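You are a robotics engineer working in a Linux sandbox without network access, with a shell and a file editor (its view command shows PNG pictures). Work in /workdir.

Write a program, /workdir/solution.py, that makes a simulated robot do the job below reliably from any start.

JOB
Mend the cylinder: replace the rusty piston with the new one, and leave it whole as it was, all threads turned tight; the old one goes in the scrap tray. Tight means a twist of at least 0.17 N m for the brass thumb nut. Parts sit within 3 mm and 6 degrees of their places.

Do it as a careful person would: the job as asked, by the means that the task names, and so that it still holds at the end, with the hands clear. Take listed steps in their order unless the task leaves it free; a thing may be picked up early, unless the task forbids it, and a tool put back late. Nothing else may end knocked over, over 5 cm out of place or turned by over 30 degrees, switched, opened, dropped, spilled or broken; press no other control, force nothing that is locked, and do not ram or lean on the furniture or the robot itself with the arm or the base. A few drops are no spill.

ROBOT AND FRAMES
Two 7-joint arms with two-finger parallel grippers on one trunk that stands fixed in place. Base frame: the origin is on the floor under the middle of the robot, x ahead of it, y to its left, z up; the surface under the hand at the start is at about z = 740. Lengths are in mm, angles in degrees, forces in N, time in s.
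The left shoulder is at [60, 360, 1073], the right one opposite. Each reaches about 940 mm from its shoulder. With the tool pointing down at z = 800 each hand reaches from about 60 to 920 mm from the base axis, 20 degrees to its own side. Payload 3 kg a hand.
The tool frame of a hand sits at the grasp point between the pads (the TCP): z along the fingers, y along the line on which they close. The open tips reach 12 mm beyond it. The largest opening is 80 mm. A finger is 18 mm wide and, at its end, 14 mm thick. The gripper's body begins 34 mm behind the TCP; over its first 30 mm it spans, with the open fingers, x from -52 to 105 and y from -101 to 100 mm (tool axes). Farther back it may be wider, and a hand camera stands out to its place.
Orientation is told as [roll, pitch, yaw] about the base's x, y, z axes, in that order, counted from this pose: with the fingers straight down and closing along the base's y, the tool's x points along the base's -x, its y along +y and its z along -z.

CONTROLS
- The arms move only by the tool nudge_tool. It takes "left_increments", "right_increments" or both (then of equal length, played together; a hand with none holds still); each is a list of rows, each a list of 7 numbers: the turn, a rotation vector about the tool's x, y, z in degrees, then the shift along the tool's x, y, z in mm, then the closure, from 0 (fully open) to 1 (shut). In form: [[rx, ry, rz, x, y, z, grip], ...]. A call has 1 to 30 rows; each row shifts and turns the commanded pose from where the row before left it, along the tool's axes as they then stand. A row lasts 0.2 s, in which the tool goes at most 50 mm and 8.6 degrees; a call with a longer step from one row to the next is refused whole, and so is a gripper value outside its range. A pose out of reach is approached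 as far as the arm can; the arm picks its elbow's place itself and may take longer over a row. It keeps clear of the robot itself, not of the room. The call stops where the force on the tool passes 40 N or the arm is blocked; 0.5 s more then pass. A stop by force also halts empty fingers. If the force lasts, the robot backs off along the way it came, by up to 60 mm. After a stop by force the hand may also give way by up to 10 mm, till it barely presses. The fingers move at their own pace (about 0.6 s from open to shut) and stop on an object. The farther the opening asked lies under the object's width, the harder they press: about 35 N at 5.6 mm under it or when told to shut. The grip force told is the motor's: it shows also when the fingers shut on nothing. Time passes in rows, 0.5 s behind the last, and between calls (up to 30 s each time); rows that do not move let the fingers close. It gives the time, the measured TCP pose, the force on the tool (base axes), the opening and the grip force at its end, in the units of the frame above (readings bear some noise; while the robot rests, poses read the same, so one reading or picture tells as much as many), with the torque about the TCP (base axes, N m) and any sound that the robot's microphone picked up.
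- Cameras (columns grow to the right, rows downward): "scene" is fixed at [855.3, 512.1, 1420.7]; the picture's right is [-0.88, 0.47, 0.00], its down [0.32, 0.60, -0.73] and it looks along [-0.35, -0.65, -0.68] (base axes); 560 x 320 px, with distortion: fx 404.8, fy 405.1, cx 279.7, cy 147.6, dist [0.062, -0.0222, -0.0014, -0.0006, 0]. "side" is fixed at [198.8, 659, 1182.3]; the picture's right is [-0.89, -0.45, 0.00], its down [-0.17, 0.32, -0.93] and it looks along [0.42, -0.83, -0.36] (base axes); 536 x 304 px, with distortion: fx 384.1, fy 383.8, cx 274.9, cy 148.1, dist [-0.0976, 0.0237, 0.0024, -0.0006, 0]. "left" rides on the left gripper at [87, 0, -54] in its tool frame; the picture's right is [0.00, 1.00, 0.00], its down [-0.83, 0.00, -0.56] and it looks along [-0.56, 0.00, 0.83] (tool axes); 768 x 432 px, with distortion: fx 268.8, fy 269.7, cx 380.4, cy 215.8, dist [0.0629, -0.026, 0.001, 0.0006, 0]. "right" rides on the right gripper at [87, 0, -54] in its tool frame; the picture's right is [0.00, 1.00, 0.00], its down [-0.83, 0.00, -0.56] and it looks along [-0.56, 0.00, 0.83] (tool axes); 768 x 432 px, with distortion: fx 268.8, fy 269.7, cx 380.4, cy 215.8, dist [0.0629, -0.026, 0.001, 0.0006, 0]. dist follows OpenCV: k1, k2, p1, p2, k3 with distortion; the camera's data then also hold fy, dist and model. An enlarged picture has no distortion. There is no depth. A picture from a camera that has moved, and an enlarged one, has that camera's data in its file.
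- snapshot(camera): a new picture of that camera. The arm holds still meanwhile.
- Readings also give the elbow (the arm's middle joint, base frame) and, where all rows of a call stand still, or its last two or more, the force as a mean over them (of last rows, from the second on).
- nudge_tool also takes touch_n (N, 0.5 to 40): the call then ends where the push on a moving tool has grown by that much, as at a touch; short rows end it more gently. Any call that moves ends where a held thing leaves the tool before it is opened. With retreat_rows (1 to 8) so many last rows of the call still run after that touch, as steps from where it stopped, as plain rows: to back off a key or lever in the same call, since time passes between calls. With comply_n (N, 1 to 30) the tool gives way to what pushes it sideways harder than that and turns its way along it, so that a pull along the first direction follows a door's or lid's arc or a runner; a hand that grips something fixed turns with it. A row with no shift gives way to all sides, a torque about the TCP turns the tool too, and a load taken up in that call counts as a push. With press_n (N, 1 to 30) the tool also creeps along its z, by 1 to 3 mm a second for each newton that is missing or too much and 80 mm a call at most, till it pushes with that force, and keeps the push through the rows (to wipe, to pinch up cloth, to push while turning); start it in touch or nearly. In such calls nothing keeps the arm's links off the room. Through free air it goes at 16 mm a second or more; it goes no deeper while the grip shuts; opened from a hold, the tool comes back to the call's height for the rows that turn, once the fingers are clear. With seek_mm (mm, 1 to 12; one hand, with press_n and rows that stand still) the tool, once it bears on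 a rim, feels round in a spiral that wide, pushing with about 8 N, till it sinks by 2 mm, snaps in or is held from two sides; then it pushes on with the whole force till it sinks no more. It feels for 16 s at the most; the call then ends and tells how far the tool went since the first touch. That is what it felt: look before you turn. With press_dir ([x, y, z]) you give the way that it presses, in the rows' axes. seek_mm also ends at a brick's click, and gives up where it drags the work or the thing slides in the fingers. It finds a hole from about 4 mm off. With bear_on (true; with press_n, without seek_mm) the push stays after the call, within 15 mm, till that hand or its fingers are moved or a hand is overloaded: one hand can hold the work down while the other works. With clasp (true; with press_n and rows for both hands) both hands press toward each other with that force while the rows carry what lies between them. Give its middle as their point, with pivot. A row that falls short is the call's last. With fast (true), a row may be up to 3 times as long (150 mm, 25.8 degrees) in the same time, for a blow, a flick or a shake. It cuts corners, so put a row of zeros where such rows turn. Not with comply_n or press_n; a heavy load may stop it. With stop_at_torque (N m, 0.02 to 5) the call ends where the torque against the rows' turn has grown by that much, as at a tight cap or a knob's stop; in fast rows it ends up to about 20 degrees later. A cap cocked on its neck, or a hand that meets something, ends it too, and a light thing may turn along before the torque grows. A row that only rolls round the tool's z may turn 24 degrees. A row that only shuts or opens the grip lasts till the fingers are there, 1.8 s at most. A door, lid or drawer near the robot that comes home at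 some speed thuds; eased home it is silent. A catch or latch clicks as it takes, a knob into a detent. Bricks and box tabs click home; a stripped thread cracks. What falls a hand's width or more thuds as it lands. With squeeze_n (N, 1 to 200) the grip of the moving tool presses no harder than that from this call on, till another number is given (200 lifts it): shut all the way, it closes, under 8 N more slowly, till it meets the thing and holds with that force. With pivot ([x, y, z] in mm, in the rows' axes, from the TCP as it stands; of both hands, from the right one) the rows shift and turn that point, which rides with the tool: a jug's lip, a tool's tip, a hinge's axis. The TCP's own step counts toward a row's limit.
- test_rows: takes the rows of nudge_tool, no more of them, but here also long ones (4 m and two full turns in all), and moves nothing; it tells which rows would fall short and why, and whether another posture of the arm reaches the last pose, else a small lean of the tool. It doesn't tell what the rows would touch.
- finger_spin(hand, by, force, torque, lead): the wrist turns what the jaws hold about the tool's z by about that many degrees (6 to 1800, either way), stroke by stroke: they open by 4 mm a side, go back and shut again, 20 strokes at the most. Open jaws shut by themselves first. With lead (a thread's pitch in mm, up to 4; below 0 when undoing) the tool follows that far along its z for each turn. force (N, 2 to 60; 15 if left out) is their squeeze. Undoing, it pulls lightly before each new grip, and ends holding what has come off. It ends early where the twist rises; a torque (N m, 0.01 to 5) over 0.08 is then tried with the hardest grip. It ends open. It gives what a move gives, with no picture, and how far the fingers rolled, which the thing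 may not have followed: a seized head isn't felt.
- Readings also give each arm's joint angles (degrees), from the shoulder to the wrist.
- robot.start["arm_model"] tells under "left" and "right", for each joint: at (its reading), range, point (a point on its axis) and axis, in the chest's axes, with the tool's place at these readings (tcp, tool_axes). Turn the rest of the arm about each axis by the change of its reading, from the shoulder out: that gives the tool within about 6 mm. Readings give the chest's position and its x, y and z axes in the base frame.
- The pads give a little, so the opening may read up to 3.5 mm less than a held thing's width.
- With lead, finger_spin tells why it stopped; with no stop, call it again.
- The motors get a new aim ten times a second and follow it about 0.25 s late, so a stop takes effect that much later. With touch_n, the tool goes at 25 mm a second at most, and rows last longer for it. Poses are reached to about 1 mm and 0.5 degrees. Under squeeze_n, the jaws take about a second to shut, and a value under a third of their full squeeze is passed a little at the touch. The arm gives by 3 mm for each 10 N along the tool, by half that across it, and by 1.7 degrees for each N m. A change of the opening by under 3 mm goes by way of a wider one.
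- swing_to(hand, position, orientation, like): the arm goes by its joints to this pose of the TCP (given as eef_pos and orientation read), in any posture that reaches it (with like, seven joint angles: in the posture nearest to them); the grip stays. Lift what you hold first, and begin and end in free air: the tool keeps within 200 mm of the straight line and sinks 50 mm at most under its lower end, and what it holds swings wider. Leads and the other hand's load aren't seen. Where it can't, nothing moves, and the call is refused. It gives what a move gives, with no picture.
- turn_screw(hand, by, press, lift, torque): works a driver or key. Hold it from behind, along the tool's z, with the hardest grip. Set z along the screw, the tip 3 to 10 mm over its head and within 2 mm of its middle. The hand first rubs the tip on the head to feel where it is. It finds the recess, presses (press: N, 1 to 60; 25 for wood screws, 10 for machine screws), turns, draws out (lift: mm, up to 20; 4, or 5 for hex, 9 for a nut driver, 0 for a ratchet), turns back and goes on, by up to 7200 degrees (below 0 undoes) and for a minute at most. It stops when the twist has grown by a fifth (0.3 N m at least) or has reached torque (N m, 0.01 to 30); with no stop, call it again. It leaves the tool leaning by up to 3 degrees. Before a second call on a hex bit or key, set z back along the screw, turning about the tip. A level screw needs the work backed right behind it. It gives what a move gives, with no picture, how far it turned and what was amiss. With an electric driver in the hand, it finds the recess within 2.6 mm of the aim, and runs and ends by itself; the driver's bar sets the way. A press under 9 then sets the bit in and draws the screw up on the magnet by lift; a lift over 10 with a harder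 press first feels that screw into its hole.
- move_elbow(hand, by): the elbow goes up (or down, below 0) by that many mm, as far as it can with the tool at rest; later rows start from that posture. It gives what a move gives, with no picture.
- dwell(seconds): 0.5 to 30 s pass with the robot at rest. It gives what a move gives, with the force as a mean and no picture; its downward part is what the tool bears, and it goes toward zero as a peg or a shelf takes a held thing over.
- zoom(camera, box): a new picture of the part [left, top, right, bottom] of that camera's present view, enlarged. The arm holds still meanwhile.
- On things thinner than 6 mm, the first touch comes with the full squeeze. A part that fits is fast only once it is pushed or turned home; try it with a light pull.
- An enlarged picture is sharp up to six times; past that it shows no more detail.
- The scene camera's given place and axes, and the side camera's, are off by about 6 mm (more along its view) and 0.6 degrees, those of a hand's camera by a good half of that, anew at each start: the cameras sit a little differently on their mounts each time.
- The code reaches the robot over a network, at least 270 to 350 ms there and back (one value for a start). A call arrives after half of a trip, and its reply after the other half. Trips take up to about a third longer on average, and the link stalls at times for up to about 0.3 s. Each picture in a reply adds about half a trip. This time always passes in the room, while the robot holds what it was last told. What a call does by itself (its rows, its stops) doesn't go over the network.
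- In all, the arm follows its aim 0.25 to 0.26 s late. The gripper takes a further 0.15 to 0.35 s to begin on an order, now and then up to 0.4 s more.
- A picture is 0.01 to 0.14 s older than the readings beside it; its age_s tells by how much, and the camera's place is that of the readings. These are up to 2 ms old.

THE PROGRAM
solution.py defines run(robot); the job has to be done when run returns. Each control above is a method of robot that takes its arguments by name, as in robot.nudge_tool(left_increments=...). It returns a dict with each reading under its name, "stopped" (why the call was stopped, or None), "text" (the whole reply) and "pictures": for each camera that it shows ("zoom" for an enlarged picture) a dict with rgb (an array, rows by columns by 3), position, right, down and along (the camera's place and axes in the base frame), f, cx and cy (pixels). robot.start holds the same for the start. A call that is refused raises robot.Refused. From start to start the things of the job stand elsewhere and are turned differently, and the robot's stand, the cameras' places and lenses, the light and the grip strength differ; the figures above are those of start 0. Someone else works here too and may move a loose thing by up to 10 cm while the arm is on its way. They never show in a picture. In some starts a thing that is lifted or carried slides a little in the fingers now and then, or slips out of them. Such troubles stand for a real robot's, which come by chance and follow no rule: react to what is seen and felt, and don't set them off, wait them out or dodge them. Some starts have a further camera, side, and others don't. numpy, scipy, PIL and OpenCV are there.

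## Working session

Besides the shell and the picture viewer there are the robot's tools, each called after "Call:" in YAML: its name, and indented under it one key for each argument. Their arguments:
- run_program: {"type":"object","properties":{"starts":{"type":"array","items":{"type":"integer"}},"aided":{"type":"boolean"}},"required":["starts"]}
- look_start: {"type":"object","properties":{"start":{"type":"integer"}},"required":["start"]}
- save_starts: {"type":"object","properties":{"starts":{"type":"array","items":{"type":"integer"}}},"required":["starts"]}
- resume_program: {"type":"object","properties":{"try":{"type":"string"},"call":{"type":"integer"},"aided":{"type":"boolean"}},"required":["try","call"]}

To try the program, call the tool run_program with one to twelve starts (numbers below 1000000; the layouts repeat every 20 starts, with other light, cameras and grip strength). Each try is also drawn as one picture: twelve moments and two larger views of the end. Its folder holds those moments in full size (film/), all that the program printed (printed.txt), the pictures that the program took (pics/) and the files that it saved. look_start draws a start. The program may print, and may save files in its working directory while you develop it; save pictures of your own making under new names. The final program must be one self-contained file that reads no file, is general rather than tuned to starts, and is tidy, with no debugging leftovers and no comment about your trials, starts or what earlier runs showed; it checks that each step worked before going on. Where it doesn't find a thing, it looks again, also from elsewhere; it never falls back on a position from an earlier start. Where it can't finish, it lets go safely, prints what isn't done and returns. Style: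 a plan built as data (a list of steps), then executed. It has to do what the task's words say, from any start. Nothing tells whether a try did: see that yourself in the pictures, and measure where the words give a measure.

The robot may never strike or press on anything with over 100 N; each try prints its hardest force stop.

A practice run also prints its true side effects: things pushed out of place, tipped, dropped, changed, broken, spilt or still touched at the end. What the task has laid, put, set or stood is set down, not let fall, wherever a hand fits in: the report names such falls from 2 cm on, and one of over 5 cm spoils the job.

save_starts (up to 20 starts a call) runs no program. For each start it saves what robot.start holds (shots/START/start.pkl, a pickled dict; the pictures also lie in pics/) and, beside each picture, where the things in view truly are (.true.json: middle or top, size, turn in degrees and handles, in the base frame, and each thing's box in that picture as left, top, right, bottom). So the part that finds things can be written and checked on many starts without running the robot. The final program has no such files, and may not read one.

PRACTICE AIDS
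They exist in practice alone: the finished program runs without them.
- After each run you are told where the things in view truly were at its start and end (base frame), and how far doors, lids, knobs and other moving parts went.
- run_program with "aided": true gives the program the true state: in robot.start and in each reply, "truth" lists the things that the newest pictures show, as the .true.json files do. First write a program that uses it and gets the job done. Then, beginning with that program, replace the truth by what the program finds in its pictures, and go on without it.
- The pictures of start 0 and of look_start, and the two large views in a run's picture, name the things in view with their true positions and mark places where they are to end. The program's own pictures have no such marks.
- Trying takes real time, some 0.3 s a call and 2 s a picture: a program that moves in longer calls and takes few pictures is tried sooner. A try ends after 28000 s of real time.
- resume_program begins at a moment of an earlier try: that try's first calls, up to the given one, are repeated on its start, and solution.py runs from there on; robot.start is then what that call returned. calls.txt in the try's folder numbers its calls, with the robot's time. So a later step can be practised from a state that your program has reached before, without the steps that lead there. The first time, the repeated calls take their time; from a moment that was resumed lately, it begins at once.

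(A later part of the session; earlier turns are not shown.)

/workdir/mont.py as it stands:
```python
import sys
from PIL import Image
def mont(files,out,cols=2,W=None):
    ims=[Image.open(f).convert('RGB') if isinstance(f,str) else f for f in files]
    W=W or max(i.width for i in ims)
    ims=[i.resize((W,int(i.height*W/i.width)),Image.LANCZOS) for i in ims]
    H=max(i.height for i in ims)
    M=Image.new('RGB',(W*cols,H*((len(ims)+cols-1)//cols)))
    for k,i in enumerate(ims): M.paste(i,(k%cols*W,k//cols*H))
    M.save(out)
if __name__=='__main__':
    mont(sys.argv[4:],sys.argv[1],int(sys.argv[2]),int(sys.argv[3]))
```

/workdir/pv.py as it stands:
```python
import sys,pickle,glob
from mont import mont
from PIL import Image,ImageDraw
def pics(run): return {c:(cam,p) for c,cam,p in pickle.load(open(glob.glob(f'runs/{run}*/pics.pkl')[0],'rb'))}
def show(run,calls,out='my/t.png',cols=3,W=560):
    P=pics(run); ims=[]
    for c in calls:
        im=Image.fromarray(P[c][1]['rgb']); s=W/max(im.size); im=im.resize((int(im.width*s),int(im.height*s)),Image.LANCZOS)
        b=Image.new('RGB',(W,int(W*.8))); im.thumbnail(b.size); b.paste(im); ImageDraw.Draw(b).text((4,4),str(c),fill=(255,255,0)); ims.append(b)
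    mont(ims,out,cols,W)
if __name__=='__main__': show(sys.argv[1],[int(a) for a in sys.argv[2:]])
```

Call:
run_program:
  starts: [40,41,42,43,44,45,46,47,48,49,52,55]
  aided: true

```text
start 40: the program ran to its end; ended at 453 s after 194 calls; force stops 0; side effects: none; picture: runs/014_start40/film.png
truly, at the start (base frame, mm): demonstration cylinder middle [517.0, 32.0, 805.0], turned -100.0 degrees; new piston middle [601.0, 180.0, 799.0], turned 34.0 degrees; cylinder cover middle [517.0, 32.0, 841.0], turned -100.0 degrees; brass thumb nut middle [525.0, 75.0, 855.0], turned -100.0 degrees; brass thumb nut middle [510.0, -11.0, 855.0], turned -100.0 degrees; rusty piston middle [517.0, 32.0, 833.0], turned -100.0 degrees; scrap tray top [628.0, -216.0, 756.0], turned 93.0 degrees; scrap tray middle [628.0, -216.0, 767.0], turned -87.0 degrees; cylinder service board middle [555.0, 31.0, 746.0], turned -87.0 degrees; cylinder leaflet middle [861.0, 11.0, 873.0], turned -91.0 degrees
truly, at the end (base frame, mm): demonstration cylinder middle [518.0, 32.0, 805.0], turned -100.0 degrees; new piston middle [601.0, 180.0, 799.0], turned 34.0 degrees; cylinder cover middle [534.0, 204.0, 765.0], turned 70.0 degrees; brass thumb nut middle [480.0, 209.0, 759.0], turned -58.0 degrees; brass thumb nut middle [479.0, -151.0, 759.0], turned -32.0 degrees; rusty piston middle [518.0, 32.0, 833.0], turned -100.0 degrees; scrap tray top [628.0, -216.0, 756.0], turned 93.0 degrees; yellow light sensor middle [494.0, 719.0, 749.0], turned -15.0 degrees
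DROP cover at [127.  11. 147.]
Setback while trying to take off the cover: the cover slipped out of the fingers.
NOT FOUND cover ([534.0, 204.0, 765.0], 180, 70.0)
Setback while trying to take off the cover: the cover is nowhere to be seen.
NOT FOUND cover ([534.0, 204.0, 765.0], 180, 70.0)
Setback while trying to take off the cover: the cover is nowhere to be seen.
NOT FOUND cover ([534.0, 204.0, 765.0], 180, 70.0)
Setback while trying to take off the cover: the cover is nowhere to be seen.
Not done from take off the cover

start 41: the program ran to its end; ended at 510 s after 224 calls; force stops 0; side effects: none; picture: runs/014_start41/film.png
truly, at the start (base frame, mm): demonstration cylinder middle [665.0, 9.0, 805.0], turned -65.0 degrees; new piston middle [844.0, 146.0, 799.0], turned -16.0 degrees; cylinder cover middle [665.0, 9.0, 841.0], turned -65.0 degrees; brass thumb nut middle [646.0, 49.0, 855.0], turned -65.0 degrees; brass thumb nut middle [683.0, -30.0, 855.0], turned -65.0 degrees; rusty piston middle [665.0, 9.0, 833.0], turned -65.0 degrees; scrap tray top [757.0, -243.0, 756.0], turned 89.0 degrees; cylinder service board middle [701.0, 8.0, 746.0], turned -91.0 degrees; scrap tray middle [757.0, -243.0, 767.0], turned -91.0 degrees
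truly, at the end (base frame, mm): demonstration cylinder middle [665.0, 9.0, 805.0], turned -65.0 degrees; new piston middle [844.0, 146.0, 799.0], turned -16.0 degrees; cylinder cover middle [713.0, 117.0, 765.0], turned -49.0 degrees; brass thumb nut middle [600.0, 190.0, 759.0], turned -25.0 degrees; brass thumb nut middle [598.0, -170.0, 759.0], turned -24.0 degrees; rusty piston middle [665.0, 10.0, 833.0], turned -65.0 degrees; scrap tray top [757.0, -243.0, 756.0], turned 89.0 degrees
DROP first nut at [-79.  76. 146.]
Setback while trying to take off the first nut: the first nut slipped out of the fingers.
FOUND #81 first nut at [-68.  52.  23.] tilt 0 seen 0 off [ 0.1  0.5 -1. ]
FOUND #106 first nut at [-133.  138.    7.] tilt 0 seen 0 off [0.9 0.3 0.5]
DROP cover at [113. -99. 145.]
Setback while trying to take off the cover: the cover slipped out of the fingers.
NOT FOUND cover ([713.0, 117.0, 765.0], 180, -49.0)
Setback while trying to take off the cover: the cover is nowhere to be seen.
NOT FOUND cover ([713.0, 117.0, 765.0], 180, -49.0)
Setback while trying to take off the cover: the cover is nowhere to be seen.
NOT FOUND cover ([713.0, 117.0, 765.0], 180, -49.0)
Setback while trying to take off the cover: the cover is nowhere to be seen.
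Not done from take off the cover

start 42: the program ran to its end; ended at 387 s after 144 calls; force stops 0; side effects: none; picture: runs/014_start42/film.png
truly, at the start (base frame, mm): demonstration cylinder middle [650.0, 0.0, 805.0], turned -123.0 degrees; new piston middle [678.0, 280.0, 799.0], turned -33.0 degrees; cylinder cover middle [650.0, 0.0, 841.0], turned -123.0 degrees; brass thumb nut middle [674.0, 37.0, 855.0], turned -123.0 degrees; brass thumb nut middle [626.0, -37.0, 855.0], turned -123.0 degrees; rusty piston middle [650.0, 0.0, 833.0], turned -123.0 degrees; scrap tray top [713.0, -235.0, 756.0], turned 91.0 degrees; scrap tray middle [713.0, -235.0, 767.0], turned -89.0 degrees; cylinder service board middle [649.0, 14.0, 746.0], turned -89.0 degrees; cylinder leaflet middle [954.0, 11.0, 873.0], turned -94.0 degrees
truly, at the end (base frame, mm): demonstration cylinder middle [650.0, 0.0, 805.0], turned -123.0 degrees; new piston middle [678.0, 280.0, 799.0], turned -33.0 degrees; cylinder cover middle [650.0, 0.0, 841.0], turned -123.0 degrees; brass thumb nut middle [537.0, 170.0, 759.0], turned 32.0 degrees; brass thumb nut middle [561.0, -169.0, 759.0], turned -71.0 degrees; rusty piston middle [650.0, 0.0, 833.0], turned -123.0 degrees; scrap tray top [713.0, -235.0, 756.0], turned 91.0 degrees
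DROP second nut at [ 72.  70. 146.]
Setback while trying to take off the second nut: the second nut slipped out of the fingers.
FOUND #112 second nut at [62. 43. 23.] tilt 0 seen 0 off [-0.1 -1.  -1. ]
Setback while trying to take off the second nut: the second nut did not touch down where it should.
Setback while trying to take off the second nut: the second nut did not touch down where it should.
Setback while trying to take off the second nut: the second nut did not touch down where it should.
Not done from take off the second nut

start 43: the program ran to its end; ended at 301 s after 104 calls; force stops 0; side effects: none; picture: runs/014_start43/film.png
truly, at the start (base frame, mm): demonstration cylinder middle [488.0, 65.0, 805.0], turned -89.0 degrees; new piston middle [607.0, 26.0, 799.0], turned 174.0 degrees; cylinder cover middle [488.0, 65.0, 841.0], turned -89.0 degrees; brass thumb nut middle [487.0, 109.0, 855.0], turned -89.0 degrees; brass thumb nut middle [488.0, 21.0, 855.0], turned -89.0 degrees; rusty piston middle [488.0, 65.0, 833.0], turned -89.0 degrees; scrap tray top [565.0, -271.0, 756.0], turned 91.0 degrees; scrap tray middle [565.0, -271.0, 767.0], turned -89.0 degrees; cylinder leaflet middle [817.0, 206.0, 873.0], turned -90.0 degrees; cylinder service board middle [499.0, -22.0, 746.0], turned -89.0 degrees
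truly, at the end (base frame, mm): demonstration cylinder middle [488.0, 64.0, 805.0], turned -89.0 degrees; new piston middle [607.0, 26.0, 799.0], turned 174.0 degrees; cylinder cover middle [488.0, 64.0, 841.0], turned -89.0 degrees; brass thumb nut middle [487.0, 108.0, 855.0], turned -89.0 degrees; brass thumb nut middle [439.0, -45.0, 765.0], turned -107.0 degrees; rusty piston middle [488.0, 64.0, 833.0], turned -90.0 degrees; scrap tray top [565.0, -271.0, 756.0], turned 91.0 degrees
DROP first nut at [-76.   8. 146.]
Setback while trying to take off the first nut: the first nut slipped out of the fingers.
FOUND #77 first nut at [-109.   49.   13.] tilt 90 seen 92 off [-4.7  0.8  0.1]
Setback while trying to take off the first nut: no hand can get at the first nut.
FOUND #89 first nut at [-109.   49.   13.] tilt 90 seen 91 off [-0.9 -0.5 -0.2]
Setback while trying to take off the first nut: no hand can get at the first nut.
FOUND #101 first nut at [-109.   49.   13.] tilt 90 seen 94 off [-4.6  0.8 -0.3]
Setback while trying to take off the first nut: no hand can get at the first nut.
Not done from take off the first nut

start 44: the program ran to its end; ended at 234 s after 94 calls; force stops 0; side effects: cyl nut1 is still touched; picture: runs/014_start44/film.png
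truly, at the start (base frame, mm): demonstration cylinder middle [495.0, -128.0, 805.0], turned -100.0 degrees; new piston middle [625.0, -88.0, 799.0], turned -173.0 degrees; cylinder cover middle [495.0, -128.0, 841.0], turned -100.0 degrees; brass thumb nut middle [503.0, -85.0, 855.0], turned -100.0 degrees; brass thumb nut middle [487.0, -171.0, 855.0], turned -100.0 degrees; rusty piston middle [495.0, -128.0, 833.0], turned -100.0 degrees; scrap tray top [547.0, -334.0, 756.0], turned 90.0 degrees; scrap tray middle [547.0, -334.0, 767.0], turned -90.0 degrees; cylinder service board middle [486.0, -84.0, 746.0], turned -90.0 degrees
truly, at the end (base frame, mm): demonstration cylinder middle [495.0, -128.0, 805.0], turned -100.0 degrees; new piston middle [625.0, -88.0, 799.0], turned -173.0 degrees; cylinder cover middle [495.0, -128.0, 841.0], turned -100.0 degrees; brass thumb nut middle [503.0, -85.0, 855.0], turned -100.0 degrees; brass thumb nut middle [391.0, -298.0, 1014.0], turned -84.0 degrees; rusty piston middle [495.0, -128.0, 833.0], turned -100.0 degrees; scrap tray top [547.0, -334.0, 756.0], turned 90.0 degrees; scrap tray middle [547.0, -334.0, 767.0], turned -90.0 degrees; cylinder service board middle [486.0, -84.0, 746.0], turned -90.0 degrees; yellow light sensor middle [444.0, 668.0, 749.0], turned -15.0 degrees
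DROP first nut at [-89.  27. 147.]
Setback while trying to take off the first nut: the first nut slipped out of the fingers.
FOUND #80 first nut at [-78.  21.  23.] tilt 0 seen 0 off [-0.6  0.2 -1. ]
Setback while trying to take off the first nut: the right arm did not get where it was going.
Setback while trying to take off the first nut: the right arm did not get where it was going.
Setback while trying to take off the first nut: the right arm did not get where it was going.
While stopping: the right arm did not get where it was going
While stopping: the right arm did not get where it was going
Not done from take off the first nut

start 45: the program ran to its end; ended at 341 s after 159 calls; force stops 0; side effects: none; picture: runs/014_start45/film.png
truly, at the start (base frame, mm): demonstration cylinder middle [545.0, 12.0, 805.0], turned -59.0 degrees; new piston middle [702.0, -30.0, 799.0], turned 45.0 degrees; cylinder cover middle [545.0, 12.0, 841.0], turned -59.0 degrees; brass thumb nut middle [522.0, 50.0, 855.0], turned -59.0 degrees; brass thumb nut middle [567.0, -26.0, 855.0], turned -59.0 degrees; rusty piston middle [545.0, 12.0, 833.0], turned -59.0 degrees; scrap tray top [622.0, -273.0, 756.0], turned 91.0 degrees; scrap tray middle [622.0, -273.0, 767.0], turned -89.0 degrees; cylinder service board middle [556.0, -24.0, 746.0], turned -89.0 degrees
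truly, at the end (base frame, mm): demonstration cylinder middle [544.0, 12.0, 805.0], turned -59.0 degrees; new piston middle [702.0, -30.0, 799.0], turned 45.0 degrees; cylinder cover middle [545.0, 12.0, 841.0], turned -59.0 degrees; brass thumb nut middle [522.0, 50.0, 855.0], turned -59.0 degrees; brass thumb nut middle [588.0, 25.0, 775.0], turned -13.0 degrees; rusty piston middle [544.0, 12.0, 833.0], turned -59.0 degrees; scrap tray top [622.0, -273.0, 756.0], turned 91.0 degrees; yellow light sensor middle [494.0, 669.0, 749.0], turned -15.0 degrees
DROP first nut at [-48.  11. 147.]
Setback while trying to take off the first nut: the first nut slipped out of the fingers.
NOT FOUND first nut ([588.0, 25.0, 775.0], 0, -13.0)
Setback while trying to take off the first nut: the first nut is nowhere to be seen.
NOT FOUND first nut ([588.0, 25.0, 775.0], 0, -13.0)
Setback while trying to take off the first nut: the first nut is nowhere to be seen.
NOT FOUND first nut ([588.0, 25.0, 775.0], 0, -13.0)
Setback while trying to take off the first nut: the first nut is nowhere to be seen.
Not done from take off the first nut

start 46: the program ran to its end; ended at 1551 s after 729 calls; force stops 0; side effects: cyl nut1 is still touched; picture: runs/014_start46/film.png
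truly, at the start (base frame, mm): demonstration cylinder middle [541.0, 241.0, 805.0], turned -99.0 degrees; new piston middle [598.0, 386.0, 799.0], turned -10.0 degrees; cylinder cover middle [541.0, 241.0, 841.0], turned -99.0 degrees; brass thumb nut middle [548.0, 284.0, 855.0], turned -99.0 degrees; brass thumb nut middle [534.0, 197.0, 855.0], turned -99.0 degrees; rusty piston middle [541.0, 241.0, 833.0], turned -99.0 degrees; scrap tray top [565.0, -82.0, 756.0], turned 92.0 degrees; scrap tray middle [565.0, -82.0, 767.0], turned -88.0 degrees; cylinder service board middle [495.0, 165.0, 746.0], turned -88.0 degrees; cylinder leaflet middle [813.0, 34.0, 873.0], turned -91.0 degrees
truly, at the end (base frame, mm): demonstration cylinder middle [541.0, 241.0, 805.0], turned -98.0 degrees; new piston middle [541.0, 241.0, 833.0], turned -47.0 degrees; cylinder cover middle [541.0, 241.0, 841.0], turned -98.0 degrees; brass thumb nut middle [399.0, 349.0, 759.0], turned 51.0 degrees; brass thumb nut middle [588.0, 65.0, 960.0], turned -42.0 degrees; rusty piston middle [560.0, -79.0, 803.0], turned 169.0 degrees; scrap tray top [565.0, -82.0, 756.0], turned 92.0 degrees; scrap tray middle [565.0, -82.0, 767.0], turned -88.0 degrees; cylinder service board middle [496.0, 165.0, 746.0], turned -88.0 degrees; cylinder leaflet middle [813.0, 34.0, 873.0], turned -91.0 degrees
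le trying to fit nut 2: the second nut slipped out of the fingers.
FOUND #277 second nut at [ 94. 121.   7.] tilt 0 seen 0 off [0.2 0.4 0.5]
Setback while trying to fit nut 2: the second nut slipped out of the fingers.
FOUND #298 second nut at [ 85. 119.   7.] tilt 0 seen 0 off [0.3 1.2 0.5]
DROP second nut at [ 44.  12. 145.]
Setback while trying to fit second nut again 0: the second nut slipped out of the fingers.
FOUND #390 second nut at [44. 43. 23.] tilt 0 seen 0 off [-0.5  0.2 -1. ]
FOUND #414 second nut at [ 83. 158.   7.] tilt 0 seen 0 off [-0.4  1.   0.5]
Setback while trying to fit second nut again 0: the second nut slipped out of the fingers.
FOUND #435 second nut at [ 70. 101.   7.] tilt 0 seen 0 off [-0.2  0.3  0.5]
DROP first nut at [-71.   6. 146.]
Setback while trying to take off first nut again 1: the first nut slipped out of the fingers.
FOUND #473 first nut at [-146.  -33.    7.] tilt 180 seen 0 off [-0.1  0.9 -2.8]
FOUND #497 first nut at [-178.   34.    7.] tilt 180 seen 0 off [-0.5  0.3 -2.6]
Setback while trying to take off second nut again 1: the second nut slipped out of the fingers.
FOUND #521 second nut at [ 65. -36.  23.] tilt 180 seen 0 off [-0.1  0.8 -3. ]
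FOUND #535 second nut at [ 65. -36.  23.] tilt 180 seen 0 off [-0.7  0.9 -2.5]
FOUND #558 second nut at [ 83. 158.   7.] tilt 180 seen 0 off [ 0.2  0.2 -2.7]
DROP first nut at [-178.   34.  147.]
Setback while trying to fit first nut again 1: the first nut slipped out of the fingers.
FOUND #580 first nut at [-179.   34.    7.] tilt 180 seen 0 off [ 0.1  0.1 -2.5]
FOUND #605 first nut at [-176.   15.    7.] tilt 180 seen 0 off [ 0.1  0.  -2.4]
FOUND #629 first nut at [-180.   35.    7.] tilt 180 seen 0 off [ 0.1  0.6 -2.3]
Setback while trying to fit first nut again 1: no hand can bring the first nut to the cylinder.
FOUND #653 first nut at [-166.   74.    7.] tilt 180 seen 0 off [-0.6  0.6 -2.3]
FOUND #676 first nut at [-173.   -7.    7.] tilt 180 seen 0 off [-0.5  0.3 -2.5]
FOUND #698 first nut at [-149.   99.    7.] tilt 180 seen 0 off [ 0.1  0.2 -2.3]
Setback while trying to fit first nut again 1: no hand can bring the first nut to the cylinder.
FOUND #721 first nut at [-176.   14.    7.] tilt 180 seen 0 off [ 0.  -0.  -2.7]
Setback while trying to fit first nut again 1: the right arm did not get where it was going.
While stopping: the right arm did not get where it was going
While stopping: the right arm did not get where it was going
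Not done from fit first nut again 1

start 47: the program ran to its end; ended at 294 s after 129 calls; force stops 0; side effects: cyl nut1 on the floor; picture: runs/014_start47/film.png
truly, at the start (base frame, mm): demonstration cylinder middle [549.0, 111.0, 805.0], turned -137.0 degrees; new piston middle [742.0, 181.0, 799.0], turned -107.0 degrees; cylinder cover middle [549.0, 111.0, 841.0], turned -137.0 degrees; brass thumb nut middle [582.0, 141.0, 855.0], turned -137.0 degrees; brass thumb nut middle [517.0, 81.0, 855.0], turned -137.0 degrees; rusty piston middle [549.0, 111.0, 833.0], turned -137.0 degrees; scrap tray top [649.0, -158.0, 756.0], turned 91.0 degrees; scrap tray middle [649.0, -158.0, 767.0], turned -89.0 degrees; cylinder service board middle [586.0, 91.0, 746.0], turned -89.0 degrees
truly, at the end (base frame, mm): demonstration cylinder middle [549.0, 111.0, 805.0], turned -137.0 degrees; new piston middle [743.0, 182.0, 799.0], turned -107.0 degrees; cylinder cover middle [549.0, 111.0, 841.0], turned -137.0 degrees; brass thumb nut middle [582.0, 141.0, 855.0], turned -137.0 degrees; brass thumb nut middle [-2088.0, 1151.0, 12.0], turned -44.0 degrees; rusty piston middle [549.0, 111.0, 833.0], turned -137.0 degrees; scrap tray top [649.0, -158.0, 756.0], turned 91.0 degrees
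DROP first nut at [-70. -30. 146.]
Setback while trying to take off the first nut: the first nut slipped out of the fingers.
NOT FOUND first nut ([-2088.0, 1151.0, 12.0], 90, -44.0)
Setback while trying to take off the first nut: the first nut is nowhere to be seen.
NOT FOUND first nut ([-2088.0, 1151.0, 12.0], 90, -44.0)
Setback while trying to take off the first nut: the first nut is nowhere to be seen.
NOT FOUND first nut ([-2088.0, 1151.0, 12.0], 90, -44.0)
Setback while trying to take off the first nut: the first nut is nowhere to be seen.
Not done from take off the first nut

start 48: the program ran to its end; ended at 653 s after 285 calls; force stops 0; side effects: none; picture: runs/014_start48/film.png
truly, at the start (base frame, mm): demonstration cylinder middle [701.0, 59.0, 805.0], turned -89.0 degrees; new piston middle [636.0, 357.0, 799.0], turned -27.0 degrees; cylinder cover middle [701.0, 59.0, 841.0], turned -89.0 degrees; brass thumb nut middle [700.0, 103.0, 855.0], turned -89.0 degrees; brass thumb nut middle [701.0, 15.0, 855.0], turned -89.0 degrees; rusty piston middle [701.0, 59.0, 833.0], turned -89.0 degrees; scrap tray top [723.0, -118.0, 756.0], turned 92.0 degrees; scrap tray middle [723.0, -118.0, 767.0], turned -88.0 degrees; cylinder service board middle [655.0, 130.0, 746.0], turned -88.0 degrees
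truly, at the end (base frame, mm): demonstration cylinder middle [701.0, 59.0, 805.0], turned -89.0 degrees; new piston middle [700.0, 59.0, 833.0], turned -72.0 degrees; cylinder cover middle [701.0, 58.0, 841.0], turned -90.0 degrees; brass thumb nut middle [580.0, 190.0, 759.0], turned -41.0 degrees; brass thumb nut middle [656.0, -19.0, 775.0], turned 32.0 degrees; rusty piston middle [722.0, -118.0, 803.0], turned -119.0 degrees; scrap tray top [723.0, -118.0, 756.0], turned 92.0 degrees
DROP first nut at [-62.  39. 146.]
Setback while trying to take off the first nut: the first nut slipped out of the fingers.
FOUND #77 first nut at [-44.   0. 109.] tilt 0 seen 0 off [ 0.6 -0.2  0.4]
DROP cover at [190.  -1. 147.]
Setback while trying to take off the cover: the cover slipped out of the fingers.
FOUND #152 cover at [149.   1.  13.] tilt 0 seen 0 off [ 0.5 -0.4  0. ]
DROP cover at [191.  -1.  85.]
Setback while trying to fit the cover: the cover slipped out of the fingers.
FOUND #221 cover at [199.  -5.  13.] tilt 0 seen 0 off [ 0.3 -0.6  0. ]
DROP first nut at [-52.  12. 145.]
Setback while trying to fit nut 1: the first nut slipped out of the fingers.
FOUND #260 first nut at [-77.  46.  23.] tilt 0 seen 0 off [ 0.3 -0.1 -1. ]
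Setback while trying to fit nut 1: no hand can get at the first nut.
FOUND #272 first nut at [-77.  46.  23.] tilt 0 seen 0 off [ 0.1 -0.  -1. ]
Setback while trying to fit nut 1: no hand can get at the first nut.
FOUND #284 first nut at [-77.  46.  23.] tilt 0 seen 0 off [ 0.2 -0.1 -1. ]
Setback while trying to fit nut 1: no hand can get at the first nut.
Not done from fit nut 1

start 49: the program ran to its end; ended at 487 s after 217 calls; force stops 0; side effects: none; picture: runs/014_start49/film.png
truly, at the start (base frame, mm): demonstration cylinder middle [461.0, -138.0, 805.0], turned -85.0 degrees; new piston middle [602.0, 4.0, 799.0], turned -50.0 degrees; cylinder cover middle [461.0, -138.0, 841.0], turned -85.0 degrees; brass thumb nut middle [457.0, -94.0, 855.0], turned -85.0 degrees; brass thumb nut middle [465.0, -182.0, 855.0], turned -85.0 degrees; rusty piston middle [461.0, -138.0, 833.0], turned -85.0 degrees; scrap tray top [558.0, -344.0, 756.0], turned 92.0 degrees; scrap tray middle [558.0, -344.0, 767.0], turned -88.0 degrees; cylinder leaflet middle [843.0, -48.0, 873.0], turned -86.0 degrees; cylinder service board middle [490.0, -96.0, 746.0], turned -88.0 degrees
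truly, at the end (base frame, mm): demonstration cylinder middle [461.0, -138.0, 805.0], turned -85.0 degrees; new piston middle [602.0, 4.0, 799.0], turned -50.0 degrees; cylinder cover middle [571.0, -57.0, 767.0], turned -4.0 degrees; brass thumb nut middle [458.0, 68.0, 759.0], turned -22.0 degrees; brass thumb nut middle [400.0, 30.0, 759.0], turned -40.0 degrees; rusty piston middle [461.0, -138.0, 833.0], turned -85.0 degrees; scrap tray top [558.0, -344.0, 756.0], turned 92.0 degrees; yellow light sensor middle [444.0, 668.0, 749.0], turned -15.0 degrees; scrap tray middle [558.0, -344.0, 767.0], turned -88.0 degrees
DROP second nut at [107. -34. 146.]
Setback while trying to take off the second nut: the second nut slipped out of the fingers.
FOUND #113 second nut at [ 74. -19.  23.] tilt 0 seen 0 off [-0.1 -0.1 -1. ]
FOUND #138 second nut at [206. -15.   7.] tilt 0 seen 0 off [ 0.1 -0.3  0.5]
DROP cover at [135. -40. 147.]
Setback while trying to take off the cover: the cover slipped out of the fingers.
NOT FOUND cover ([571.0, -57.0, 767.0], 172, -4.0)
Setback while trying to take off the cover: the cover is nowhere to be seen.
NOT FOUND cover ([571.0, -57.0, 767.0], 172, -4.0)
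Setback while trying to take off the cover: the cover is nowhere to be seen.
NOT FOUND cover ([571.0, -57.0, 767.0], 172, -4.0)
Setback while trying to take off the cover: the cover is nowhere to be seen.
Not done from take off the cover

start 52: the program ran to its end; ended at 860 s after 403 calls; force stops 0; side effects: cyl worn was dropped, not set down; picture: runs/014_start52/film.png
truly, at the start (base frame, mm): demonstration cylinder middle [682.0, 80.0, 805.0], turned -88.0 degrees; new piston middle [631.0, 253.0, 799.0], turned -146.0 degrees; cylinder cover middle [682.0, 80.0, 841.0], turned -88.0 degrees; brass thumb nut middle [680.0, 124.0, 855.0], turned -88.0 degrees; brass thumb nut middle [683.0, 36.0, 855.0], turned -88.0 degrees; rusty piston middle [682.0, 80.0, 833.0], turned -88.0 degrees; scrap tray top [724.0, -125.0, 756.0], turned 91.0 degrees; scrap tray middle [724.0, -125.0, 767.0], turned -89.0 degrees; cylinder service board middle [657.0, 123.0, 746.0], turned -89.0 degrees
truly, at the end (base frame, mm): demonstration cylinder middle [682.0, 80.0, 805.0], turned -88.0 degrees; new piston middle [682.0, 80.0, 833.0], turned -174.0 degrees; cylinder cover middle [682.0, 80.0, 841.0], turned -88.0 degrees; brass thumb nut middle [568.0, 182.0, 759.0], turned -6.0 degrees; brass thumb nut middle [605.0, -79.0, 759.0], turned -89.0 degrees; rusty piston middle [718.0, -121.0, 803.0], turned -177.0 degrees; scrap tray top [724.0, -125.0, 756.0], turned 91.0 degrees
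DROP first nut at [-144.  126.  146.]
Setback while trying to take off the first nut: the first nut slipped out of the fingers.
FOUND #82 first nut at [-127.  105.    7.] tilt 0 seen 0 off [-0.1  0.2  0.5]
DROP second nut at [115. 118. 115.]
Setback while trying to take off the second nut: the second nut slipped out of the fingers.
FOUND #131 second nut at [107. 109.   7.] tilt 0 seen 0 off [-0.3  0.3  0.5]
DROP cover at [118.  56. 145.]
Setback while trying to take off the cover: the cover slipped out of the fingers.
FOUND #154 cover at [ -7. 113.  17.] tilt 8 seen 0 off [-1.7 -0.5  1. ]
DROP rusty piston at [-202.  -29.   56.]
Setback while trying to put the rusty piston in the tray: the rusty piston slipped out of the fingers.
FOUND #195 rusty piston at [-201.  -27.   51.] tilt 0 seen 0 off [-0.4 -0.6  0. ]
FOUND #219 rusty piston at [-202.  -28.   51.] tilt 0 seen 0 off [-0.5 -0.4  0. ]
DROP cover at [-126.   62.  146.]
Setback while trying to fit the cover: the cover slipped out of the fingers.
FOUND #264 cover at [-160.   84.   27.] tilt 17 seen 0 off [-1.5 -2.1  0.5]
DROP first nut at [-124.  103.  147.]
Setback while trying to fit nut 1: the first nut slipped out of the fingers.
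FOUND #305 first nut at [-111.   70.    7.] tilt 180 seen 0 off [-0.1  0.1 -2.1]
Setback while trying to fit nut 1: the first nut is not as it was last seen.
FOUND #321 first nut at [-169.  149.    7.] tilt 180 seen 0 off [-0.6  0.2 -2.5]
FOUND #345 first nut at [-145.  107.    7.] tilt 180 seen 0 off [-0.1  0.2 -2. ]
FOUND #369 first nut at [-125.  125.    7.] tilt 180 seen 0 off [-0.8 -0.3 -2. ]
Setback while trying to fit nut 1: no hand can bring the first nut to the cylinder.
FOUND #394 first nut at [-166.   87.    7.] tilt 180 seen 0 off [-0.2  0.4 -2.1]
Setback while trying to fit nut 1: the first nut slipped out of the fingers.
Not done from fit nut 1

start 55: the program ran to its end; ended at 1736 s after 724 calls; force stops 0; side effects: none; picture: runs/014_start55/film.png
truly, at the start (base frame, mm): demonstration cylinder middle [528.0, 39.0, 805.0], turned -79.0 degrees; new piston middle [751.0, 164.0, 778.0], turned 22.0 degrees; cylinder cover middle [528.0, 39.0, 841.0], turned -79.0 degrees; brass thumb nut middle [520.0, 82.0, 855.0], turned -79.0 degrees; brass thumb nut middle [537.0, -4.0, 855.0], turned -79.0 degrees; rusty piston middle [528.0, 39.0, 833.0], turned -79.0 degrees; scrap tray top [588.0, -235.0, 756.0], turned 88.0 degrees; scrap tray middle [588.0, -235.0, 767.0], turned -92.0 degrees; cylinder service board middle [535.0, 17.0, 746.0], turned -92.0 degrees; cylinder leaflet middle [872.0, 99.0, 873.0], turned -81.0 degrees
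truly, at the end (base frame, mm): demonstration cylinder middle [528.0, 39.0, 805.0], turned -78.0 degrees; new piston middle [529.0, 39.0, 833.0], turned -146.0 degrees; cylinder cover middle [529.0, 39.0, 841.0], turned -78.0 degrees; brass thumb nut middle [501.0, 229.0, 759.0], turned 124.0 degrees; brass thumb nut middle [538.0, -4.0, 861.0], turned -111.0 degrees; rusty piston middle [589.0, -232.0, 803.0], turned -123.0 degrees; scrap tray top [588.0, -235.0, 756.0], turned 88.0 degrees; yellow light sensor middle [494.0, 669.0, 749.0], turned -15.0 degrees
 new piston at [-147.  121.   57.]
Setback while trying to fit the new piston: the new piston slipped out of the fingers.
FOUND #208 new piston at [-129.   56.   21.] tilt 88 seen 90 off [ 1.  -0.5 -1. ]
FOUND #245 new piston at [-150.  120.   47.] tilt 0 seen 0 off [-0.1 -0.3  0. ]
DROP first nut at [-44.   1. 148.]
Setback while trying to fit nut 1: the first nut slipped out of the fingers.
FOUND #307 first nut at [-74.  18.  23.] tilt 0 seen 0 off [-0.1 -0.5 -1. ]
FOUND #331 first nut at [-146.  122.    7.] tilt 0 seen 0 off [ 0.4 -0.7  0.5]
Setback while trying to fit nut 1: the first nut is not as it was last seen.
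FOUND #346 first nut at [-143.   63.    7.] tilt 0 seen 0 off [ 0.7 -0.7  0.5]
DROP first nut at [-111.   95.  146.]
Setback while trying to take off first nut again 0: the first nut slipped out of the fingers.
FOUND #405 first nut at [-105.   83.    7.] tilt 0 seen 0 off [ 0.  -0.   0.5]
DROP second nut at [ 72.   6. 145.]
Setback while trying to take off second nut again 0: the second nut slipped out of the fingers.
FOUND #431 second nut at [133.   3.  13.] tilt 90 seen 0 off [-0.7  1.7 -2.5]
DROP first nut at [-42.  -0. 145.]
Setback while trying to fit first nut again 0: the first nut slipped out of the fingers.
FOUND #472 first nut at [-102.   83.    7.] tilt 0 seen 0 off [-0.1 -0.2  0.5]
DROP second nut at [182.  48. 151.]
Setback while trying to fit second nut again 0: the second nut slipped out of the fingers.
FOUND #523 second nut at [135.  49.   7.] tilt 180 seen 0 off [-0.2 -0.  -2.4]
FOUND #546 second nut at [182.  30.   7.] tilt 180 seen 0 off [-0.4 -0.3 -2.7]
FOUND #570 second nut at [172.  -8.   7.] tilt 180 seen 0 off [-0.   0.3 -2.4]
Setback while trying to fit second nut again 0: no hand can bring the second nut to the cylinder.
FOUND #594 second nut at [195. -13.   7.] tilt 180 seen 0 off [ 0.4 -0.4 -2.5]
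FOUND #618 second nut at [182.  30.   7.] tilt 180 seen 0 off [-0.1 -0.5 -2.3]
FOUND #643 second nut at [168.  57.   7.] tilt 180 seen 0 off [ 0.4  0.  -3. ]
Setback while trying to fit second nut again 0: no hand can bring the second nut to the cylinder.
FOUND #667 second nut at [176.  11.   7.] tilt 180 seen 0 off [-0.2  0.1 -3. ]
FOUND #689 second nut at [173.  -8.   7.] tilt 180 seen 0 off [ 0.6 -0.3 -3.1]
FOUND #712 second nut at [181.  31.   7.] tilt 180 seen 0 off [ 0.3 -0.1 -2.9]
Setback while trying to fit second nut again 0: no hand can bring the second nut to the cylinder.
Not done from fit second nut again 0
```

```bash
cd /workdir; grep -h "FOUND" runs/014_*/log.txt | wc -l; cat > pv2.py <<'EOF'
import sys
from pv import pics
from mont import mont
from PIL import Image,ImageDraw
def show(items,out='my/t.png',cols=6,W=300,ratio=1.0):
    ims=[]; cache={}
    for run,c in items:
        P=cache.setdefault(run,None) or pics(run); cache[run]=P
        im=Image.fromarray(P[c][1]['rgb']); s=min(W/im.width,W*ratio/im.height); im=im.resize((int(im.width*s),int(im.height*s)),Image.LANCZOS)
        b=Image.new('RGB',(W,int(W*ratio))); b.paste(im); ImageDraw.Draw(b).text((4,4),f'{run[-2:]}#{c}',fill=(255,255,0)); ims.append(b)
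    mont(ims,out,cols,W)
def before(run,c,n=3):
    return [(run,k) for k in sorted(pics(run)) if k<=c][-n:]
if __name__=='__main__':
    it=[]
    for a in sys.argv[1:]:
        r,c=a.split(':'); it+=before(r,int(c))
    show(it)
EOF
python3 pv2.py 014_start43:77 014_start55:431 014_start46:473 014_start46:521 014_start52:305 014_start55:523 014_start52:82 014_start55:307
```

```text
80
```

View /workdir/my/t.png

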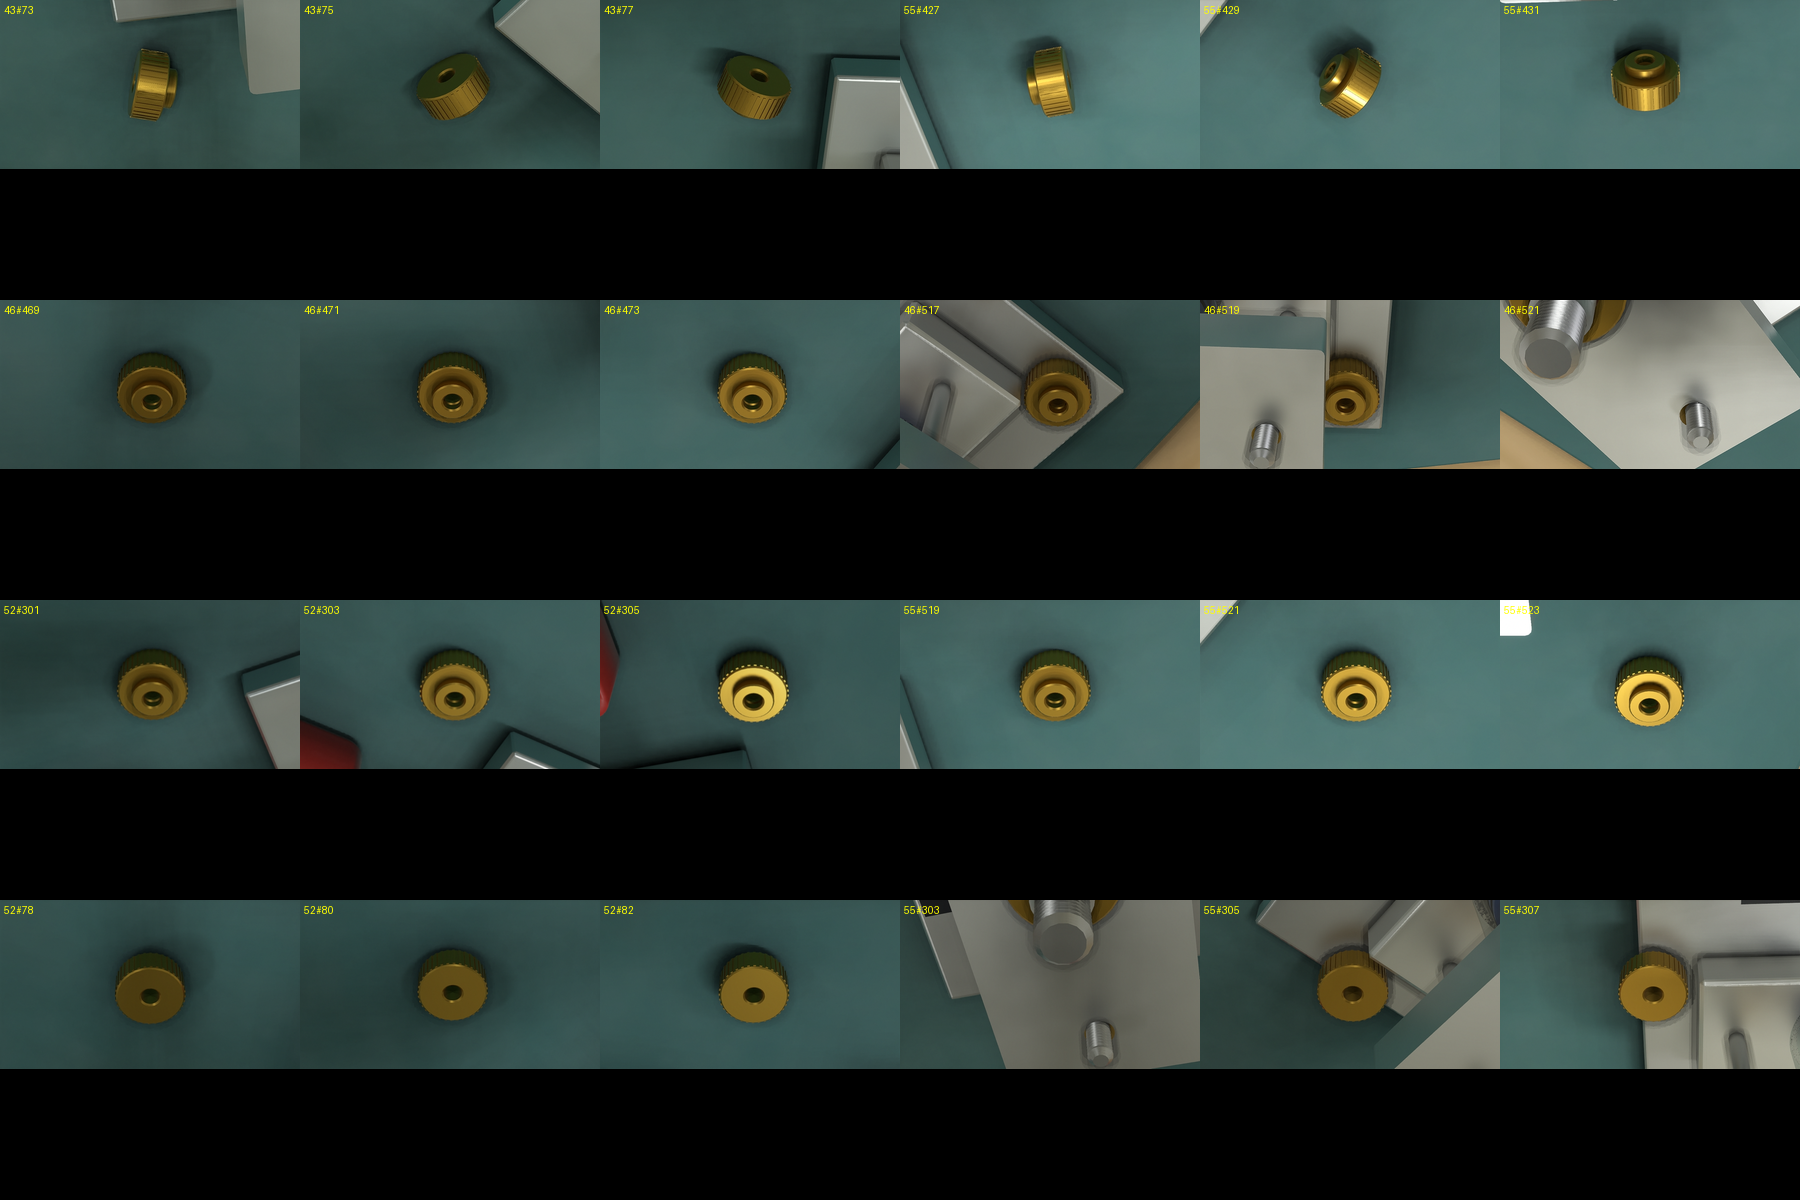

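```bash
cd /workdir && for s in 40 41 49; do grep -n "NOT FOUND" -A8 runs/014_start$s/log.txt | grep -m4 "zoom\|NOT" | cut -c1-60; grep -B6 -m1 "NOT FOUND" runs/014_start$s/log.txt | grep snapshot; done
```

```text
248:NOT FOUND cover ([534.0, 204.0, 765.0], 180, 70.0)
250-  #149 zoom {'camera': 'left', 'box': [292, 132, 467, 28
252-  #151 zoom {'camera': 'left', 'box': [290, 133, 466, 28
254-  #153 zoom {'camera': 'left', 'box': [293, 131, 468, 28
  #145 snapshot {'camera': 'left'}
  #147 snapshot {'camera': 'left'}
295:NOT FOUND cover ([713.0, 117.0, 765.0], 180, -49.0)
297-  #179 zoom {'camera': 'left', 'box': [295, 136, 463, 28
299-  #181 zoom {'camera': 'left', 'box': [296, 135, 466, 28
301-  #183 zoom {'camera': 'left', 'box': [294, 136, 462, 28
  #175 snapshot {'camera': 'left'}
  #177 snapshot {'camera': 'left'}
287:NOT FOUND cover ([571.0, -57.0, 767.0], 172, -4.0)
289-  #172 zoom {'camera': 'right', 'box': [299, 135, 472, 2
291-  #174 zoom {'camera': 'right', 'box': [299, 136, 471, 2
293-  #176 zoom {'camera': 'right', 'box': [299, 135, 472, 2
  #168 snapshot {'camera': 'right'}
  #170 snapshot {'camera': 'right'}
```

```bash
cd /workdir && python3 - <<'EOF'
from pv2 import *
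it=[('014_start40',c) for c in (147,149,151,153)]+[('014_start41',c) for c in (177,179,181,183)]+[('014_start49',c) for c in (170,172,174,176)]+before('014_start52',154,4)+before('014_start52',264,4)
show(it,cols=4,W=480,ratio=0.57)
EOF
```

```text
(no output)
```

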